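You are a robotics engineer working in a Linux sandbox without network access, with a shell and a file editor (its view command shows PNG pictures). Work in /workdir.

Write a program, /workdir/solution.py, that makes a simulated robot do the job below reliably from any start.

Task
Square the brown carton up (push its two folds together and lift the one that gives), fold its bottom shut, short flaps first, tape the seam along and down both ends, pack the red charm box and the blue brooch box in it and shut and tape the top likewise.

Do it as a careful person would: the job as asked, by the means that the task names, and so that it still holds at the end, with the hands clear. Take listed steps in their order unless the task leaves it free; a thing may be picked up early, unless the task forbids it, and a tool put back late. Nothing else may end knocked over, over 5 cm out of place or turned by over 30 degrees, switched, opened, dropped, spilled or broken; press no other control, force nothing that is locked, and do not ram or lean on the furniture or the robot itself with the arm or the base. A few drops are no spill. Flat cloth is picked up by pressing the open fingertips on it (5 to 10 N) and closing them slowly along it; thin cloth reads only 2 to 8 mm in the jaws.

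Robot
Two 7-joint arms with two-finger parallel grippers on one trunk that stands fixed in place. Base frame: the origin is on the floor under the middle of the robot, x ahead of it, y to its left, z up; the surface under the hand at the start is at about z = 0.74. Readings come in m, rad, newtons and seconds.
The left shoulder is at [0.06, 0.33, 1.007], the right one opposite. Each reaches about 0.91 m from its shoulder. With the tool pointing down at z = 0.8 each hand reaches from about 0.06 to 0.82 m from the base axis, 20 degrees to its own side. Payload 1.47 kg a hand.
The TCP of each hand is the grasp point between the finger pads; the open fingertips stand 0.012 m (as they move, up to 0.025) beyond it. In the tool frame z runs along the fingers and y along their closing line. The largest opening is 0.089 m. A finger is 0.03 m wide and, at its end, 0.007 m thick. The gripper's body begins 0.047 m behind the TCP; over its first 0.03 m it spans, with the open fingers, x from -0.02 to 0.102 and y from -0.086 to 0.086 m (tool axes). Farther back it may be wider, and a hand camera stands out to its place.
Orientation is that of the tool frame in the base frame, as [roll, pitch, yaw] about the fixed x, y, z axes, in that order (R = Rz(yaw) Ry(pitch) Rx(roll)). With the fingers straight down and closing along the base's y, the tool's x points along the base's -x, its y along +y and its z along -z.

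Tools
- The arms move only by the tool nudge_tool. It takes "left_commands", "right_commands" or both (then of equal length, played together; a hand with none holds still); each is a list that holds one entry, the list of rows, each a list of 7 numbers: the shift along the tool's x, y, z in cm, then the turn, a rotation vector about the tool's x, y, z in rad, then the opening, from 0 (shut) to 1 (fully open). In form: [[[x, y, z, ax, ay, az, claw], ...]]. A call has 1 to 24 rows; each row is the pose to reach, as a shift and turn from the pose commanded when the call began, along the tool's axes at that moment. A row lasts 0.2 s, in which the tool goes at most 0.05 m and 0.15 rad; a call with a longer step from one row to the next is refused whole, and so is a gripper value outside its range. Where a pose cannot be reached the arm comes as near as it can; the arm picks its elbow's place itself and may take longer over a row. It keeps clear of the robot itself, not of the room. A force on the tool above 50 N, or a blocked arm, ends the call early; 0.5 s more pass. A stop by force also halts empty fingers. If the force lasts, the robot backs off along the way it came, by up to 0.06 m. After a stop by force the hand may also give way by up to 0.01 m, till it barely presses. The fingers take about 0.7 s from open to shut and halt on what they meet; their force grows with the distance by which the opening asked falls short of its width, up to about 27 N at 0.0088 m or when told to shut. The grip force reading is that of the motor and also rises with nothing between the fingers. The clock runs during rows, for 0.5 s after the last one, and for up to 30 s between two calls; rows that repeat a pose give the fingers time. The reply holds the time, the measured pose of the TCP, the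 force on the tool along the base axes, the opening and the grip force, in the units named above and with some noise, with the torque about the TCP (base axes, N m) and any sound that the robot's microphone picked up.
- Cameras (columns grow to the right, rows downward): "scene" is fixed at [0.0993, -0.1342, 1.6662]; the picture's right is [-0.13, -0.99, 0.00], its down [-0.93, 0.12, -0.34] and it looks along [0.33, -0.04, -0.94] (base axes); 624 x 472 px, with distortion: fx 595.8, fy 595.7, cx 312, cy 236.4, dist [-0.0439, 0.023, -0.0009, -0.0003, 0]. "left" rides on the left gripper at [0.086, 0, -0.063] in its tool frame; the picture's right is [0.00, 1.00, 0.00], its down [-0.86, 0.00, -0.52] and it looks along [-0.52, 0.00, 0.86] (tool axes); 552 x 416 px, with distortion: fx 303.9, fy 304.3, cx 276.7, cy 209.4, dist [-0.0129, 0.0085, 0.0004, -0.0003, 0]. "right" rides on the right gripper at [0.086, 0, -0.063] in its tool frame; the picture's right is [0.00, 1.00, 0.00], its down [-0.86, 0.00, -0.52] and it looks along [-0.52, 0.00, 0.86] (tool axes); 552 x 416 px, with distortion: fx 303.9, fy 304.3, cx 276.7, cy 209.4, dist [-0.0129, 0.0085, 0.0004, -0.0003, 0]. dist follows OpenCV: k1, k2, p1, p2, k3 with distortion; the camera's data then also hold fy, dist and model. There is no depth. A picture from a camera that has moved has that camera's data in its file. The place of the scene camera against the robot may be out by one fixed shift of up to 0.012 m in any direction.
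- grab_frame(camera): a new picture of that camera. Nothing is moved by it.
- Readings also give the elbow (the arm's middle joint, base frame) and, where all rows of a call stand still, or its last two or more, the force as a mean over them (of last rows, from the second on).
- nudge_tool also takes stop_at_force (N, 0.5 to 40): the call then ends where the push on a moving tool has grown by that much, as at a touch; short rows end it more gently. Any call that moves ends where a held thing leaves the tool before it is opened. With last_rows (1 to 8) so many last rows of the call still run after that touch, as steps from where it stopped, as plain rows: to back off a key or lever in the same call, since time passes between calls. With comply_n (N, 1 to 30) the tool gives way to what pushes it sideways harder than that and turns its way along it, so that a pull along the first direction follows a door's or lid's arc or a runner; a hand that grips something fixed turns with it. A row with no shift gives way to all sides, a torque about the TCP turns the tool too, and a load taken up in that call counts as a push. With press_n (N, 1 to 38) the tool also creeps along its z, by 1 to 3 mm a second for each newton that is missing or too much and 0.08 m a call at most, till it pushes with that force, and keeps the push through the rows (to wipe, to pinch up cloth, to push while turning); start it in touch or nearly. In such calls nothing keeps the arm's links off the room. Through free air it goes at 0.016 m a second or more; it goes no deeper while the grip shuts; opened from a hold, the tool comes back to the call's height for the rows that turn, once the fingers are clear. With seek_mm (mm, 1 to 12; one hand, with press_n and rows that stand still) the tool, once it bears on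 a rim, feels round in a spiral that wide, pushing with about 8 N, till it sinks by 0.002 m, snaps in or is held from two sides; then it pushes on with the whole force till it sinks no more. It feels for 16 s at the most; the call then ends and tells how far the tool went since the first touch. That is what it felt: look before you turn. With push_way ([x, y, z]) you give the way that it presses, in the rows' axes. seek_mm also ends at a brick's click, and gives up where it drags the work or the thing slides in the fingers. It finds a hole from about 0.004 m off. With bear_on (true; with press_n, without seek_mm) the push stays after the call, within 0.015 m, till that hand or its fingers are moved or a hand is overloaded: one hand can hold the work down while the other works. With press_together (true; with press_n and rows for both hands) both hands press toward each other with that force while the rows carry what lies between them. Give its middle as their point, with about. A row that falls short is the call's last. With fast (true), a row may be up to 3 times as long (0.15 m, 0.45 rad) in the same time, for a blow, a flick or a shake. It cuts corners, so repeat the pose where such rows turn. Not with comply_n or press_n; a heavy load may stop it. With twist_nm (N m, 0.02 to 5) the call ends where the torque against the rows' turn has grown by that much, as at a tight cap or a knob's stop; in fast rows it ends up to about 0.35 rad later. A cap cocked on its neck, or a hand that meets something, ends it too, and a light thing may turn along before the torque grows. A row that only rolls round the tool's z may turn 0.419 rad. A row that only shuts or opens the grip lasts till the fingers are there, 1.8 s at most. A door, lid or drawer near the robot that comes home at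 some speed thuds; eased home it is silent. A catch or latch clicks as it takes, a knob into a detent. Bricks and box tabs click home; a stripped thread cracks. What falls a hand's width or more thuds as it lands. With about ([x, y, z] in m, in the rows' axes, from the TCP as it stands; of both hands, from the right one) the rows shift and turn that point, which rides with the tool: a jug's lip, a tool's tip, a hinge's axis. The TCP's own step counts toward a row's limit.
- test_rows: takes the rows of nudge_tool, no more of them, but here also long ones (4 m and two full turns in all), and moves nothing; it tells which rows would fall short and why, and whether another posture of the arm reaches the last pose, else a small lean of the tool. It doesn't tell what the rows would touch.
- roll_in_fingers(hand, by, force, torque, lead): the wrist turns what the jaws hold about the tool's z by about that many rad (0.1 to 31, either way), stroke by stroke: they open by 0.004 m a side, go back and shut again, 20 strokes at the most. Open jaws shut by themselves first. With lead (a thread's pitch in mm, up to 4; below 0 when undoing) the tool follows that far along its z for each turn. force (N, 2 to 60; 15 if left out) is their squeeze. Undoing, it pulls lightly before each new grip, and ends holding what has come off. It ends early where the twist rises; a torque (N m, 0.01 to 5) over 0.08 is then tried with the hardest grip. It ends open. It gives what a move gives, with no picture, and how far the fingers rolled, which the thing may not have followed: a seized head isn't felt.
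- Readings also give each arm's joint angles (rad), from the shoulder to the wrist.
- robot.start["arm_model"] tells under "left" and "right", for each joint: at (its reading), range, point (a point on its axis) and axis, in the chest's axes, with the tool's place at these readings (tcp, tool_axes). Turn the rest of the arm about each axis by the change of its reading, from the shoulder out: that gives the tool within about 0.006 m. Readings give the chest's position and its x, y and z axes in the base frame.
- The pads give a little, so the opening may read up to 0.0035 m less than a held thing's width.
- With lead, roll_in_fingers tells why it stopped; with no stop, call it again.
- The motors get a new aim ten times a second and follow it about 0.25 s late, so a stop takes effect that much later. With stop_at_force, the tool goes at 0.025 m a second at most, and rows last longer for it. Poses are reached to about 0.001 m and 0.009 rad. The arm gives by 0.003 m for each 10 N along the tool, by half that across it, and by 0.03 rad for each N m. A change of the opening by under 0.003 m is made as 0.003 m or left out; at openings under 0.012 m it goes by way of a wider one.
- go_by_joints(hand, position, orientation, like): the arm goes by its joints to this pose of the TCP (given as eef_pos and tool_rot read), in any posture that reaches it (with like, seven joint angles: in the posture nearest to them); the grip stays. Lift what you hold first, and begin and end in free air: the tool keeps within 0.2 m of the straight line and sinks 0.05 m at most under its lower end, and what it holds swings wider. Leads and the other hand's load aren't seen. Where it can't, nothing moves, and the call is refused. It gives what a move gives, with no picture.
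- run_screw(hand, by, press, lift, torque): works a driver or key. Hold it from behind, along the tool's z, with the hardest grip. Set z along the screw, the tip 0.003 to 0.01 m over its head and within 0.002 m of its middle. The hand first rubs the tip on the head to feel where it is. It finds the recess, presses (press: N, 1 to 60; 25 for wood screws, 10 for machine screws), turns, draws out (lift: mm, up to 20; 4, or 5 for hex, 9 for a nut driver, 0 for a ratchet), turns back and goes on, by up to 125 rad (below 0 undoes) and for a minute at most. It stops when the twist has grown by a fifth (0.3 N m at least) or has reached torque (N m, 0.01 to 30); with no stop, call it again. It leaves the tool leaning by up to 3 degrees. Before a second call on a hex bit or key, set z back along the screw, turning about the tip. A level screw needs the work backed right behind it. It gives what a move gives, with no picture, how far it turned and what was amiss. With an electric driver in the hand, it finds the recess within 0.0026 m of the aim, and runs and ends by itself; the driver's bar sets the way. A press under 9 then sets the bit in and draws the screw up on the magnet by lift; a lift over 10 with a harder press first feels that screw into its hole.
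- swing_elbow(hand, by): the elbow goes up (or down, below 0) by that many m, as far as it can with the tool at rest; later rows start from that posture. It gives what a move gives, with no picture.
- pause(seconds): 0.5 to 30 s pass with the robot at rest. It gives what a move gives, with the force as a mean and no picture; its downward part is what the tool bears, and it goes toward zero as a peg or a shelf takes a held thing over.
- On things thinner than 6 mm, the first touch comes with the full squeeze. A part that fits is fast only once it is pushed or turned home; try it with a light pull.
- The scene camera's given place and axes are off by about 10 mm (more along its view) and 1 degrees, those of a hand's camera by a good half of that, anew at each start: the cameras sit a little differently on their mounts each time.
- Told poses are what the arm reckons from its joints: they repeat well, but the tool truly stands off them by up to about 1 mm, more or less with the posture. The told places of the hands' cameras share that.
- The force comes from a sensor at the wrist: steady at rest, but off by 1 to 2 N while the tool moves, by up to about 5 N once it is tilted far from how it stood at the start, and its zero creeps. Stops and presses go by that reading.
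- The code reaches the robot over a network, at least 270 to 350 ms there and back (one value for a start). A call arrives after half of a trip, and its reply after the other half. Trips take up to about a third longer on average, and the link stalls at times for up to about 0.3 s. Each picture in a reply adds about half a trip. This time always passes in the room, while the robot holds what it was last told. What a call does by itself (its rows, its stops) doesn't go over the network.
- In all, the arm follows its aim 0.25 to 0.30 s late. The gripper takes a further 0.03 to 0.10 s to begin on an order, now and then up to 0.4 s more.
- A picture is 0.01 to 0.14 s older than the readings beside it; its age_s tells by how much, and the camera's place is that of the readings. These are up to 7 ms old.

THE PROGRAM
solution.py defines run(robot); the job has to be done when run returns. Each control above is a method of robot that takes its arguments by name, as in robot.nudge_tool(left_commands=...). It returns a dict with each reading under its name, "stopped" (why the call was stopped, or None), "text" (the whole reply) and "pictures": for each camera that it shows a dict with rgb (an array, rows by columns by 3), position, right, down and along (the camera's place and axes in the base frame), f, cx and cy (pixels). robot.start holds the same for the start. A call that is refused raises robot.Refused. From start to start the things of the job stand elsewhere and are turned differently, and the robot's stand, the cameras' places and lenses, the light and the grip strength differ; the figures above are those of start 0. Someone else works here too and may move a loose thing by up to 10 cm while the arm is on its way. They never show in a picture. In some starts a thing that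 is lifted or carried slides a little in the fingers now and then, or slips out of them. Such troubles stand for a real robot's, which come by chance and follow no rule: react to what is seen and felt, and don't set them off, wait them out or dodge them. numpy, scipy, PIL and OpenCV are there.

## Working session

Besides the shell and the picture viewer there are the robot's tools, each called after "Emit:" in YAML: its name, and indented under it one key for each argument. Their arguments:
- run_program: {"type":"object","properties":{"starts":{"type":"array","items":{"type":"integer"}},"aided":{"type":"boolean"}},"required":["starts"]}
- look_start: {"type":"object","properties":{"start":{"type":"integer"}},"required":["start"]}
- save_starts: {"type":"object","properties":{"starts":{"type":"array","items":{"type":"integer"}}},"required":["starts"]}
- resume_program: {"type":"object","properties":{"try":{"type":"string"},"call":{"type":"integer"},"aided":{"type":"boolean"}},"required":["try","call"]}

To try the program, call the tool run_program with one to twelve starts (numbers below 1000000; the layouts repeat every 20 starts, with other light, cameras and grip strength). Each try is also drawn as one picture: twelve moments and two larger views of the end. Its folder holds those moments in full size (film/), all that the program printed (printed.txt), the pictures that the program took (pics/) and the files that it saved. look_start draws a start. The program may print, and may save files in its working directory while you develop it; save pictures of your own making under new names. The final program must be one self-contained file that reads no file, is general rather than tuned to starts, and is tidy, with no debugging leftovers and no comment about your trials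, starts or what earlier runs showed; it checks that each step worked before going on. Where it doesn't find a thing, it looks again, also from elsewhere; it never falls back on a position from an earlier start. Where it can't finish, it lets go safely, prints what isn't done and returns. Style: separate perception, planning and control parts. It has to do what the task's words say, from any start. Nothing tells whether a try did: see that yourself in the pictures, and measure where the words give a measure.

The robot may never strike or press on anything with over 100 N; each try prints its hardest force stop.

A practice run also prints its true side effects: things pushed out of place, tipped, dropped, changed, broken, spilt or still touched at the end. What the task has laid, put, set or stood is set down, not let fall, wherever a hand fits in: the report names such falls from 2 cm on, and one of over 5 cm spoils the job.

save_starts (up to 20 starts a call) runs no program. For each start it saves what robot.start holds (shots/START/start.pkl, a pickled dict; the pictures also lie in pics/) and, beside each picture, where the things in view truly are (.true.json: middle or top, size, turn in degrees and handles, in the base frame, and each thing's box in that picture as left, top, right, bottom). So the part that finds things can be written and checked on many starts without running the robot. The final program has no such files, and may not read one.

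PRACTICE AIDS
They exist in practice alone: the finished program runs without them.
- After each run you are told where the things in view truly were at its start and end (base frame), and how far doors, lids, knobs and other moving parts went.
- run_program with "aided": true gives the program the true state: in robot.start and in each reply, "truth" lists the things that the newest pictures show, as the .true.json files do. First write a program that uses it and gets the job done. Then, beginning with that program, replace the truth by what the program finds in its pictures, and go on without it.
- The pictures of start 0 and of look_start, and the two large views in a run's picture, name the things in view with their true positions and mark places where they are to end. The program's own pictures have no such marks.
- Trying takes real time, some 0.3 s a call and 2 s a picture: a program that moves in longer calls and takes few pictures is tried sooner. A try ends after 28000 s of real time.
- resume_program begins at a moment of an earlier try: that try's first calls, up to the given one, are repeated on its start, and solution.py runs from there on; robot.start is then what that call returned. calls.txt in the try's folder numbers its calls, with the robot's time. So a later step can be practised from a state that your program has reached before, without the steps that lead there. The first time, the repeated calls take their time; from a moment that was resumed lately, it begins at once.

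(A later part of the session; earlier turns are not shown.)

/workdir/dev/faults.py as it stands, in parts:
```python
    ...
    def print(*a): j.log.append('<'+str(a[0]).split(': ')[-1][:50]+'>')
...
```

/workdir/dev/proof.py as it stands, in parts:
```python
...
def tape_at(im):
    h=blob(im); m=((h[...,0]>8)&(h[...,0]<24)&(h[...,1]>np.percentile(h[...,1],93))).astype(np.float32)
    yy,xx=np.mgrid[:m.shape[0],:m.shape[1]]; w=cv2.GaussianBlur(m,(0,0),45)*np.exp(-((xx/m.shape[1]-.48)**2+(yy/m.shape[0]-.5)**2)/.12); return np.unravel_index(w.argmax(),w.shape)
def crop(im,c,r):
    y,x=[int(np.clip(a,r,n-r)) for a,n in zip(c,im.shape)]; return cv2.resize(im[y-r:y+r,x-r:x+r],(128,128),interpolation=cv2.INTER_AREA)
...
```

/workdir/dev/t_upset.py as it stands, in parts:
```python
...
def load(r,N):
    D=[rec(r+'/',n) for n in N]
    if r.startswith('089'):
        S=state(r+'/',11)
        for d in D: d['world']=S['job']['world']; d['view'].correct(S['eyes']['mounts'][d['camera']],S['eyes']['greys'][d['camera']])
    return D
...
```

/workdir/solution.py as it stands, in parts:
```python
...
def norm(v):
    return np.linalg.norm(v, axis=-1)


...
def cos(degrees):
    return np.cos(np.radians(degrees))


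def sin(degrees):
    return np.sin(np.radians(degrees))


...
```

View /workdir/view/proof122.png

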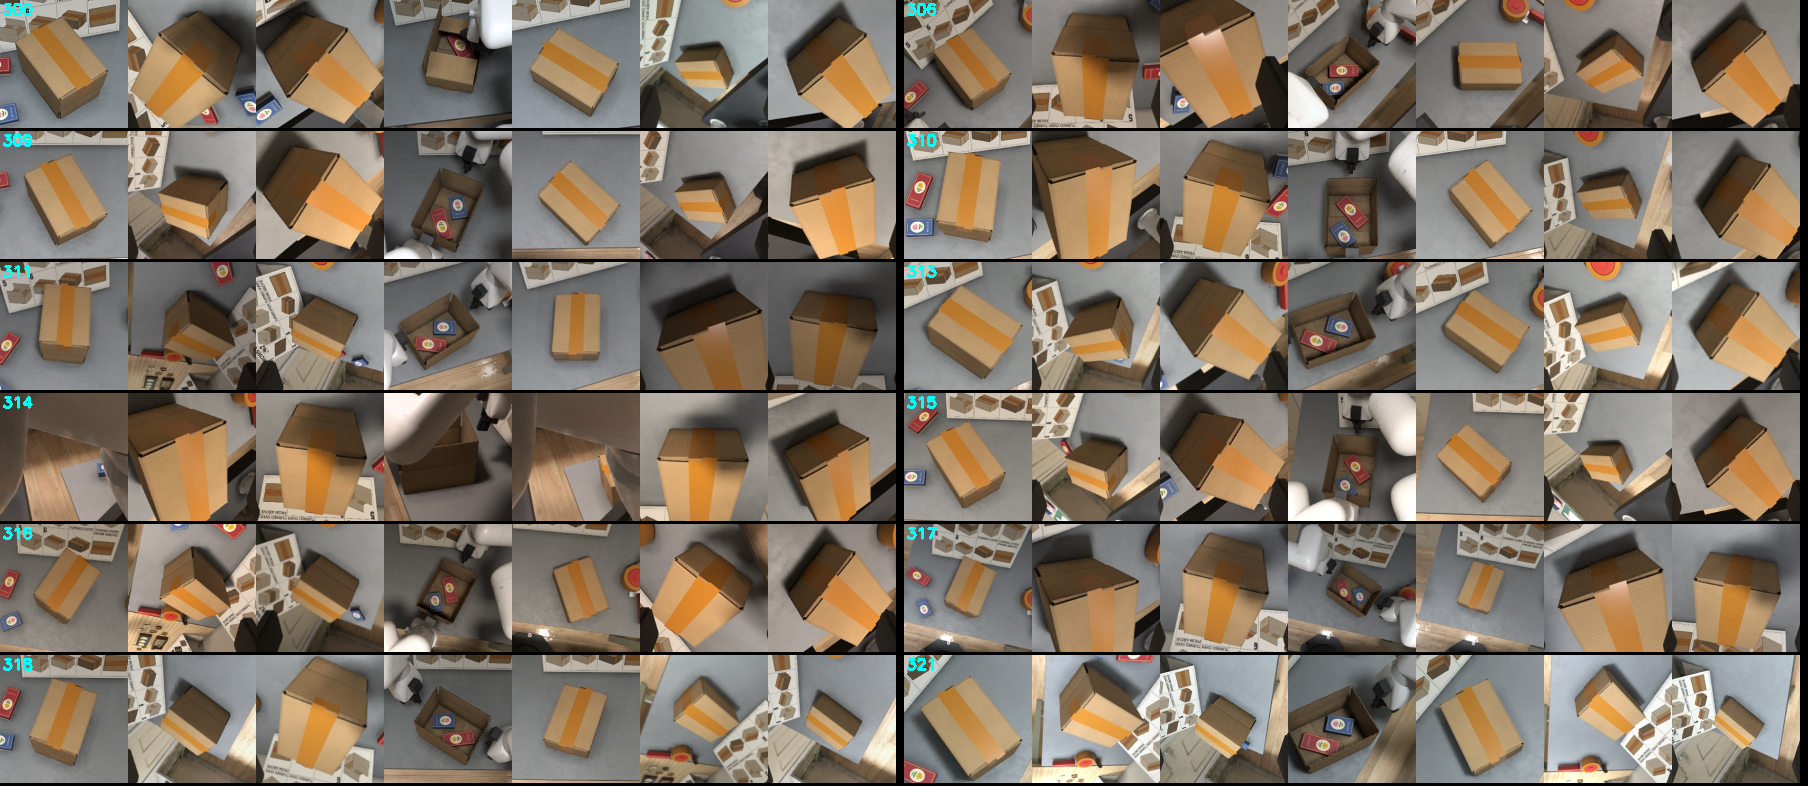

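```bash
cd /workdir && for s in 300 314 318; do echo $s; ls runs/122_start$s/pics/*.png | sed 's/.*\///; s/.png//; s/_scene/s/; s/_left/l/; s/_right/r/' | tr '\n' ' '; echo; done
```

```text
300
000l 000r 000s 023l 028l 035l 040l 046r 054r 059r 064r 067s 068l 069r 076s 077l 078r 082s 083l 084r 102s 103l 104r 112s 113l 114r 117s 118l 119r 138s 139l 140r 149s 150l 151r 154s 155l 156r 171s 172l 173r 178s 179l 180r 183s 184l 185r 194s 195l 196r 202s 203r 206s 207r 215s 216l 217r 223s 224l 225r 228s 229l 230r 241s 242l 243r 249s 250r 253s 254r 271s 272l 273r 335r 345s 346l 347r 351l 354l 364s 365l 366r 369s 370l 371r 382s 383l 384r 391s 392l 393r 396s 397l 398r 410s 411l 412r 415s 416r 419s 420r 429s 430l 431r 436s 437l 444s 445l 446r 451s 452l 465s 466l 467r 472s 473l 476s 477l 487s 488l 490l 498s 499l 500r 504s 505r 508s 509r 515s 516r 518r 526s 527l 528r 537s 538l 539r 542s 543l 544r 553s 554l 555r 558s 559r 562s 563r 571s 572l 573r 578s 579l 580r 583s 584l 585r 596s 597l 598r 603s 604r 607s 608r 618s 619l 620r 625s 626r 629s 630r 646s 647l 648r 709r 720s 721l 722r 725l 
314
000l 000r 000s 023l 028l 035l 040l 046r 054r 059r 064r 067s 068l 069r 079s 080l 081r 085s 086l 087r 107s 108l 109r 119s 120l 121r 124s 125l 126r 140s 141l 142r 147s 148l 149r 152s 153l 154r 163s 164l 165r 169s 170r 173s 174l 175r 178s 179r 182s 183r 193s 194l 195r 199s 200l 201r 204s 205l 206r 217s 218l 219r 224s 225r 228s 229r 245s 246l 247r 312r 323s 324l 325r 329l 333l 347s 348l 349r 352s 353l 354r 366s 367l 368r 376s 377l 378r 381s 382l 383r 395s 396l 397r 401s 402l 405s 406l 413s 414l 416l 428s 429l 430r 432l 437s 438l 441s 442l 451s 452l 454l 466s 467l 468r 470l 481s 482l 483r 493s 494l 495r 505s 506l 507r 510s 511l 512r 525s 526l 527r 531s 532l 535s 536l 545s 546l 547r 552s 553l 554r 557s 558l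 559r 569s 570l 571r 576s 577r 580s 581r 597s 598l 599r 655r 666s 667l 668r 674l 678l 
318
000l 000r 000s 022l 027l 033l 038l 045r 052r 057r 062r 066s 067l 068r 077s 078l 079r 083s 084l 085r 104s 105l 106r 115s 116l 117r 120s 121l 122r 141s 142l 143r 154s 155l 156r 159s 160l 161r 174s 175l 176r 181s 182l 183r 186s 187l 188r 197s 198l 199r 205s 206r 209s 210r 218s 219l 220r 226s 227l 228r 231s 232l 233r 245s 246l 247r 252s 253r 256s 257r 273s 274l 275r 345r 356s 357l 358r 365l 372s 373l 374r 381l 393s 394r 397s 398r 412s 413l 414r 477r 488s 489l 490r 498s 499l 500r 503s 504l 505r 517s 518l 519r 528s 529l 530r 533s 534l 535r 547s 548l 549r 553s 554r 557s 558r 567s 568l 569r 573s 574l 577s 578l 585s 586l 588l 599s 600l 601r 603s 604l 607s 608l 617s 618l 620l 631s 632l 633r 640s 641l 642r 645s 646l 647r 657s 658l 659r 663s 664r 667s 668r 679s 680l 681r 687s 688l 689r 692s 693l 694r 705s 706l 707r 712s 713r 716s 717r 731s 732l 733r 803r 814s 815l 816r 
```

View /workdir/runs/122_start314/film.png

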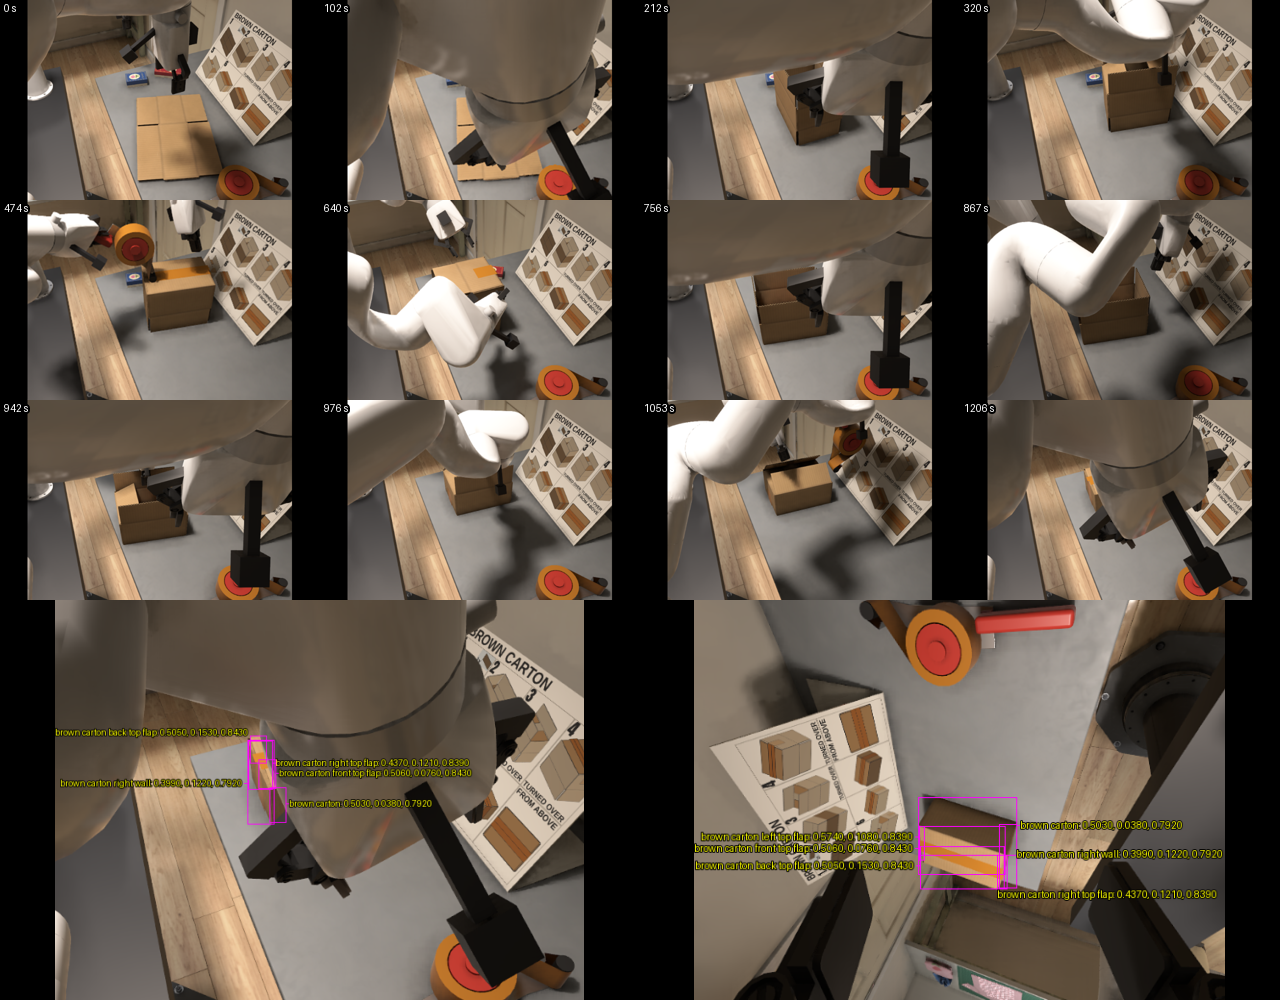

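```bash
cd /workdir && python3 - <<'E'
import cv2,numpy as np
L=[(300,'526_scene'),(314,'470_left'),(318,'356_scene'),(318,'357_left'),(318,'358_right'),(318,'365_left'),(318,'488_scene'),(318,'489_left'),(318,'490_right')]
T=[]
for s,f in L:
    im=cv2.resize(cv2.imread(f'runs/122_start{s}/pics/{f}.png'),(552,416)); cv2.putText(im,f'{s} {f}',(4,20),0,.7,(255,255,0),2); T.append(im)
cv2.imwrite('view/chk122.png',np.vstack([np.hstack(T[i:i+3]) for i in (0,3,6)]))
E
```

```text
(no output)
```

View /workdir/view/chk122.png

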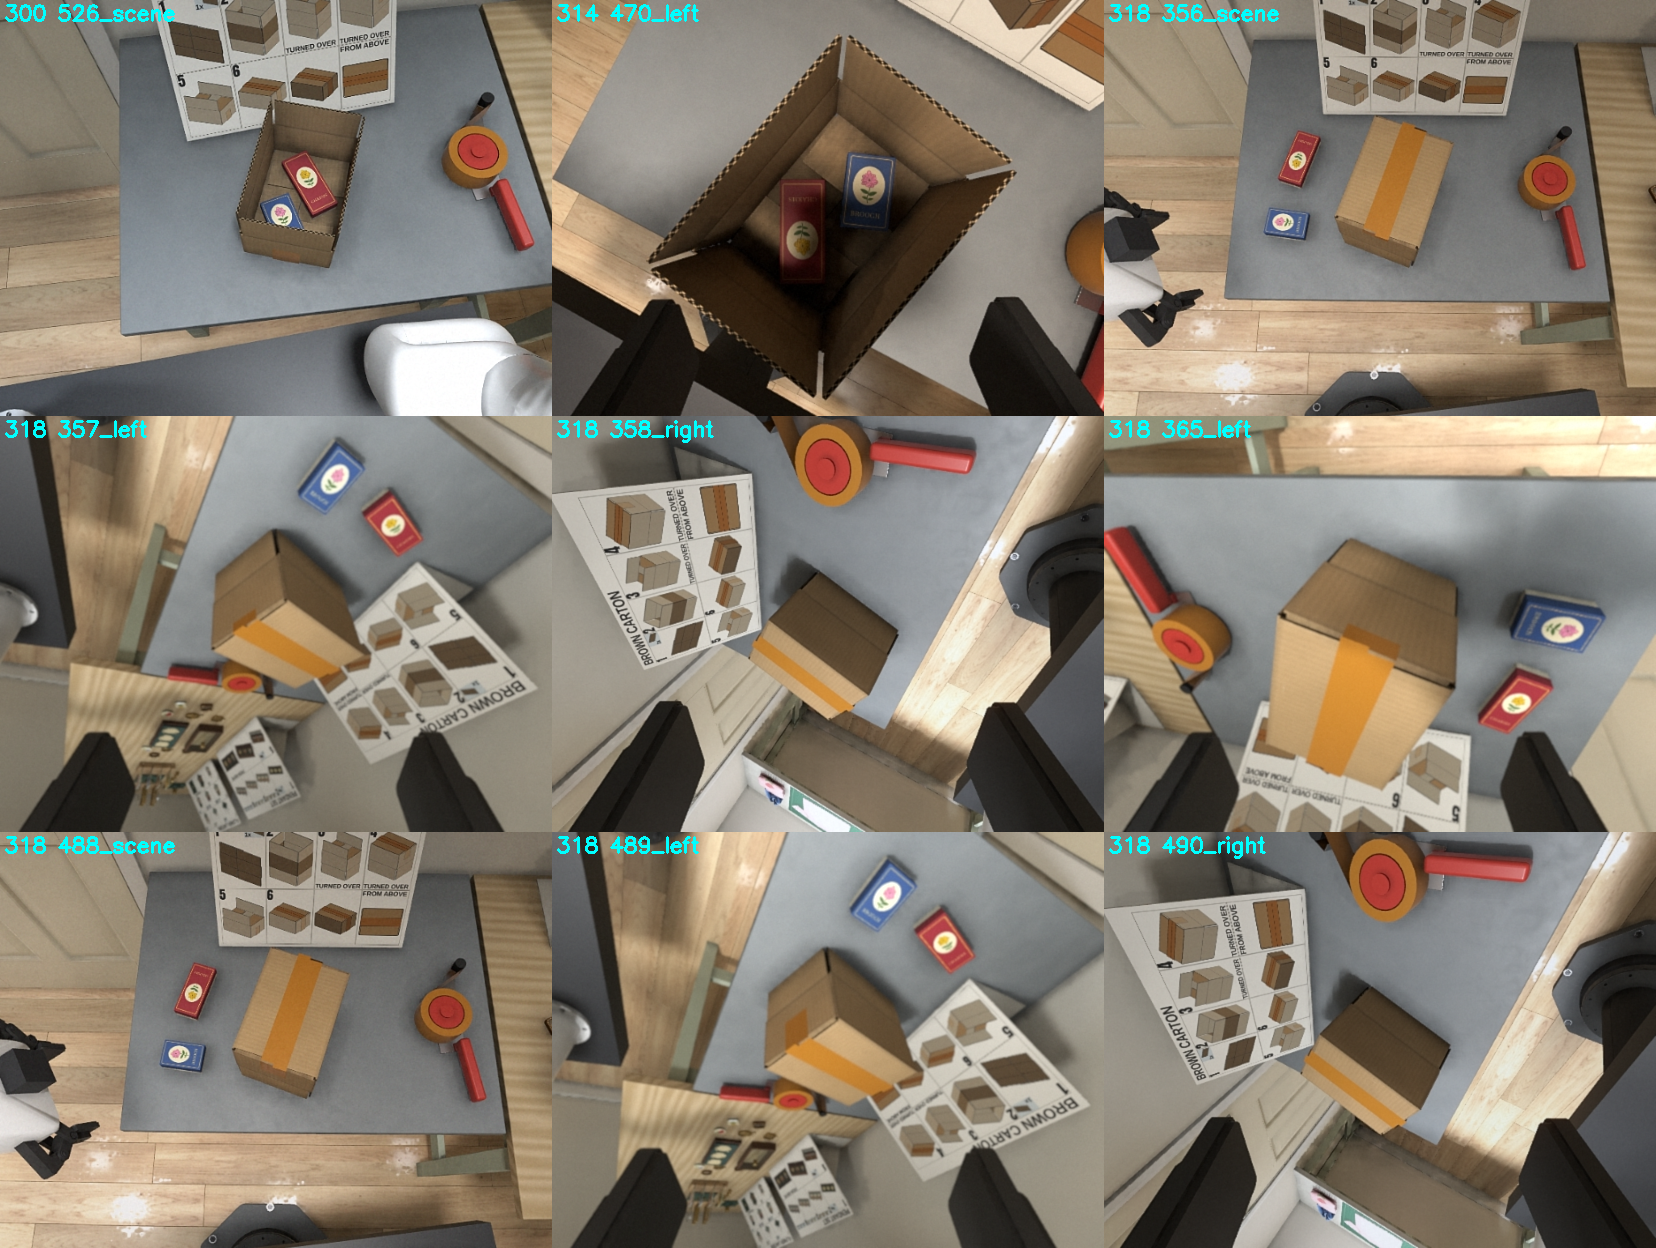

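```bash
cd /workdir && cat src/79_taper.py; sed -n '1,2p' runs/122_start318/calls.txt | cut -c1-200; grep -n "grab_frame" runs/122_start318/calls.txt | awk -F: '{if($1-p>40) print p,$1; p=$1}'; python3 - <<'E'
import cv2,numpy as np,glob
src=open('dev/proof.py').read(); exec(src[:src.index('def crop')])
R=[]
for d in sorted(glob.glob('runs/122_*')):
    F=sorted((int(f.split('/')[-1].split('_')[0]),f) for f in glob.glob(d+'/pics/*.png')); k=max(i for i,(n,f) in enumerate(F) if 'scene' in f)
    t=[]
    for n,f in F[k+1:][:4]:
        im=cv2.imread(f); r=125 if n>F[k][0]+2 else 100; y,x=[int(np.clip(a,r,m-r)) for a,m in zip(tape_at(im),im.shape)]
        t.append(np.uint8(255*(cv2.resize(im[y-r:y+r,x-r:x+r],(220,220))/255)**0.7))
    t+=[np.zeros((220,220,3),np.uint8)]*(4-len(t)); r=np.hstack(t); cv2.putText(r,d.split('start')[1],(2,18),0,.6,(255,0,0),2); R.append(np.pad(r,((0,3),(0,8),(0,0))))
cv2.imwrite('view/ends122.png',np.vstack([np.hstack(R[i:i+2]) for i in range(0,12,2)]))
E
```

```text
class Taper:
    """Leads the gun along its path. The tape takes only under a firm push, and is then heard to rip off the roll.

    rips counts that sound for each end of the carton; the gun goes toward the end that direction names.
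    """

    def __init__(self, worker, path, direction, rips):
        self.worker, self.hands, self.path, self.direction, self.rips = worker, worker.hands, path, direction, rips
        self.onward = unit(path["start"][1].p - path["start"][0].p)
        self.unloaded, self.extra = None, np.zeros(3)

    def lead(self, poses, step=0.006, guard=None):
        self.worker.play({"right": {"on": [pose.shifted(self.extra) for pose in poses]}}, "on", step=step, guard=guard)

    def roll(self, stage, way, force, give):
        """Set the push anew at each pose, and harder where the tape is not heard; returns how often it was."""
        self.hands.heard = ""
        for index, pose in enumerate(self.path[stage]):
            self.lead([pose])
            if self.hands.bear({"right": way}, force, self.unloaded, give) < 0.5 * force:
                raise Setback("the gun did not meet the carton")
            self.extra = self.hands.aim["right"].p - pose.p
            if self.hands.heard.count("rip") <= index:
                self.hands.bear({"right": way}, 1.3 * force, self.unloaded, give)
        return self.hands.heard.count("rip")

    def start(self):
        self.lead(self.path["hover"], step=0.02)
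        self.lead(self.path["near"], step=0.02, guard=12)
        self.unloaded = self.worker.forces(["right"])
        self.rips[-self.direction] += self.roll("climb", self.onward, 5.8, 0.0018)
        self.extra = np.zeros(3)
        self.lead(self.path["onto"])
        self.roll("start", -UP, 8.0, 0.0005)

    def cross(self):
        self.roll("along", -UP, 8.0, 0.0006)

    def felt(self):
        return self.worker.forces(["right"])["right"] - self.unloaded["right"]

    def round_corner(self):
        """The roller sticks where it grazes the wall, so it goes on past the edge till it is felt to be free."""
        *over, past, beside = self.path["corner"]
        self.extra = np.clip(self.extra, -0.004, 0.004)
        self.lead(over)
        force = self.felt()
        for _ in range(10):
            self.lead([past])
            before, force = force, self.felt()
            if norm(force - before) < 1.5 and force[2] < 6.0:
                self.unloaded["right"] += force
                return self.lead([beside])
            self.extra = self.extra + self.onward * 0.004
        raise Setback("the gun did not get past the carton's edge")

    def finish(self):
        self.round_corner()
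        self.rips[self.direction] += self.roll("down", -self.onward, 5.8, 0.0012)
        for _ in range(3):
            self.lead(self.path["cut"])
            if "snap" in self.hands.heard:
                return self.lead(self.path["leave"], step=0.01)
            self.extra = self.extra - self.onward * 0.002
        raise Setback("the tape was not cut")


1 2.0 s go_by_joints
2 3.9 s go_by_joints
245 311
378 439
694 763
```

View /workdir/view/ends122.png

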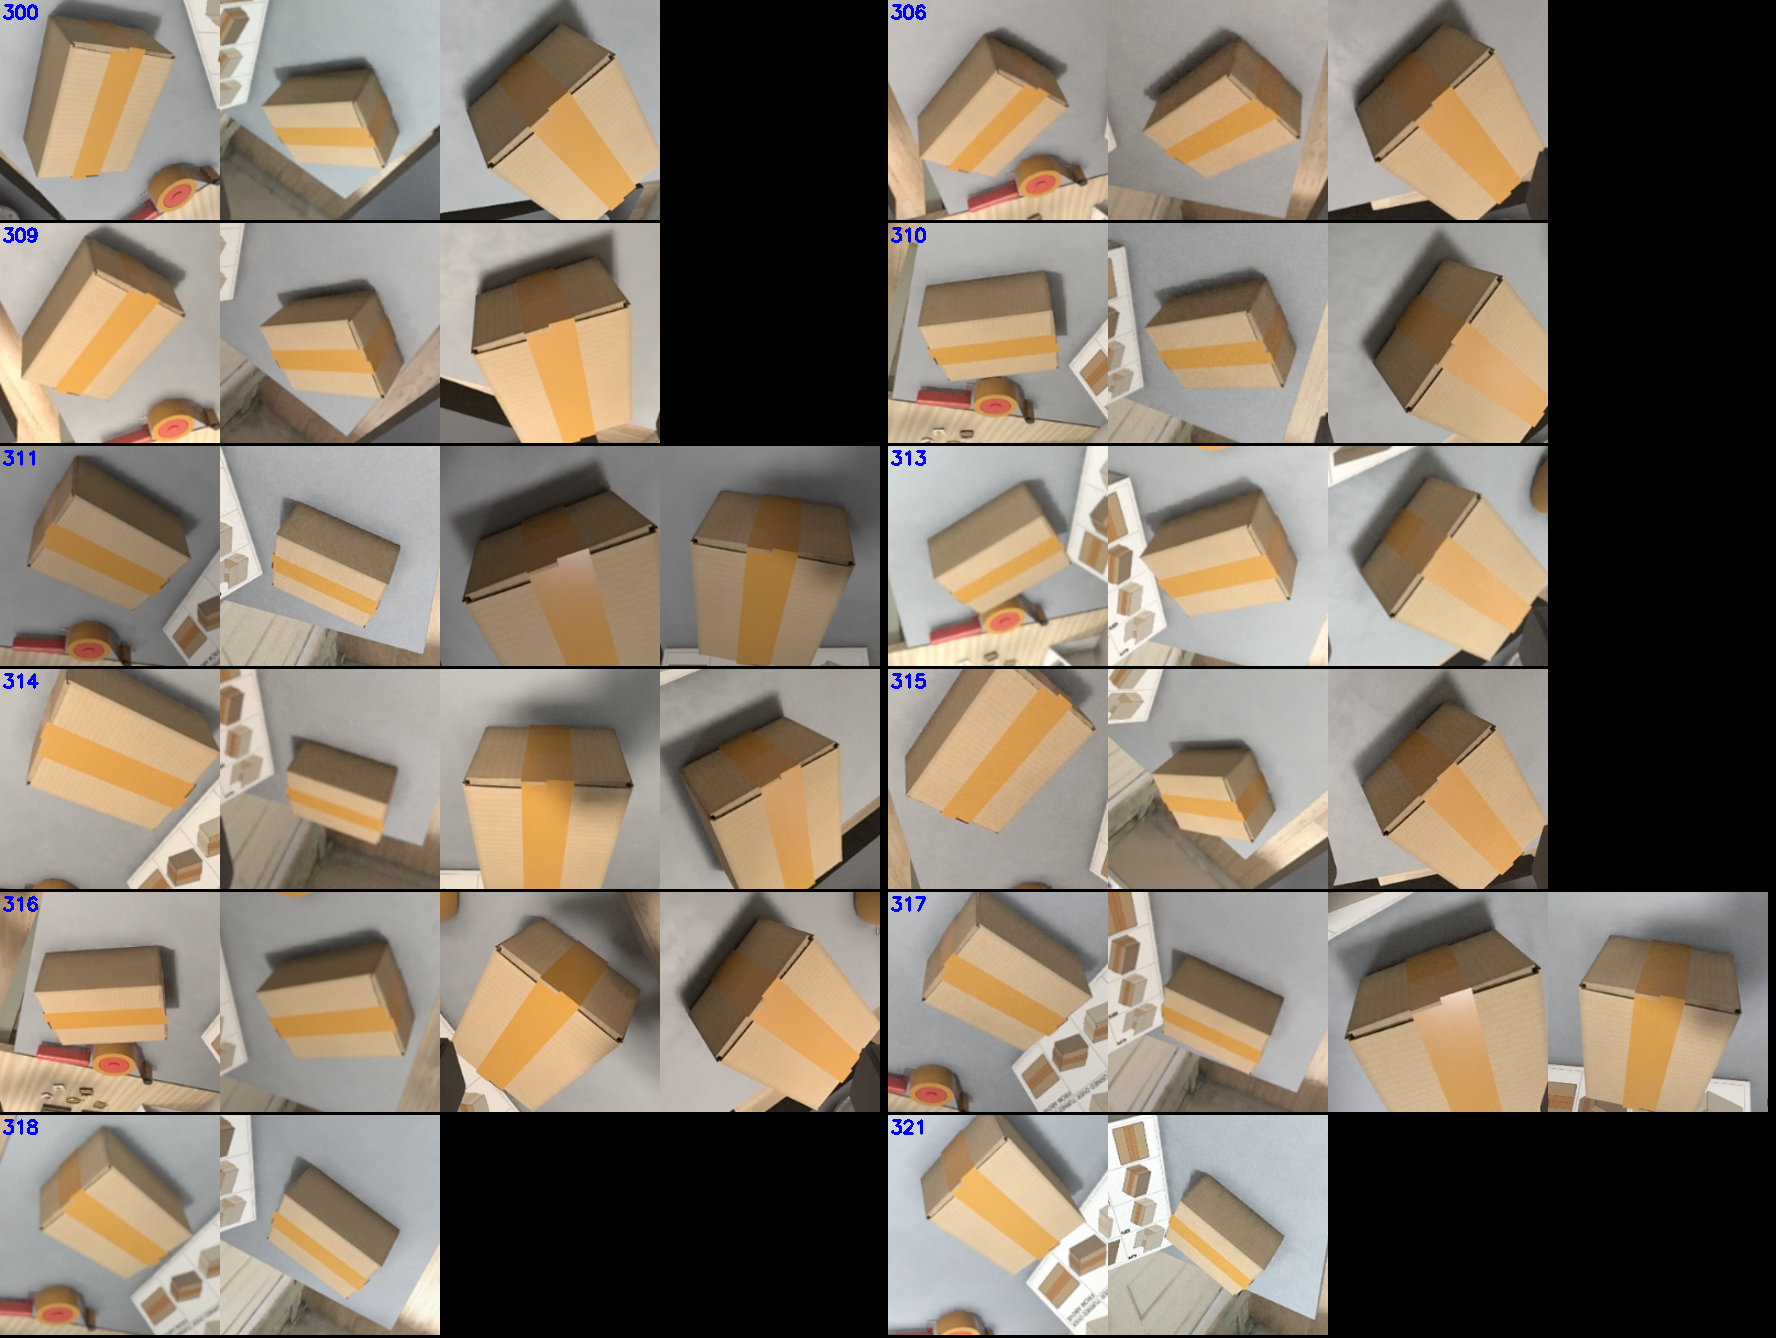

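```bash
cd /workdir && python3 - <<'E'
import json,glob,numpy as np
T={300:(.309,-.122,46),306:(.478,-.136,-132),309:(.321,-.068,52),310:(.539,-.262,-152),311:(.526,.089,-13),313:(.446,-.134,29),314:(.503,.038,176),315:(.366,-.03,48),316:(.512,-.276,-154),317:(.554,.077,-14),318:(.549,-.163,155),321:(.637,.004,-25)}
for s,(x,y,a) in T.items():
    a=np.radians(a); u=np.array([np.cos(a),np.sin(a),0]); c=np.array([x,y,.815])+.0768*np.array([-u[1],u[0],0])
    F=sorted((int(f.split('/')[-1].split('_')[0]),f) for f in glob.glob(f'runs/122_start{s}/pics/*.png')); k=max(i for i,(n,f) in enumerate(F) if 'scene' in f)
    P=np.array([json.load(open(f[:-4]+'.json'))['position'] for n,f in F[k:]]); o=[]
    for e in(1,-1):
        d=P-(c+e*.108*u); o.append((d@(e*u)/np.linalg.norm(d,axis=1)).max().round(2))
    print(s,*o,'both' if min(o)>.3 else 'one')
E
cmp solution.py runs/122_start321/solution.py && echo "final = last run"; grep -nE "\bopen\(|pickle|imread|imwrite|np\.load|truth|print\(" solution.py; grep -E "^(import|from) " solution.py
```

```text
300 0.54 0.37 both
306 0.51 0.51 both
309 0.53 0.44 both
310 0.44 0.52 both
311 0.4 0.51 both
313 0.53 0.3 one
314 0.53 0.44 both
315 0.53 0.51 both
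316 0.53 0.51 both
317 0.4 0.51 both
318 0.4 -0.17 one
321 -0.1 0.49 one
final = last run
3081:                print(f"Could not {name} yet: {setback}")
3101:            print("Not done:", "; ".join(name for name, _ in steps))
import itertools
import re
from collections import Counter
from contextlib import contextmanager, suppress
from copy import copy
from dataclasses import dataclass, field, replace
from functools import cache, partial
from typing import Callable, NamedTuple
import cv2
import numpy as np
from scipy.optimize import least_squares
from scipy.spatial import cKDTree
from scipy.spatial.transform import Rotation
```

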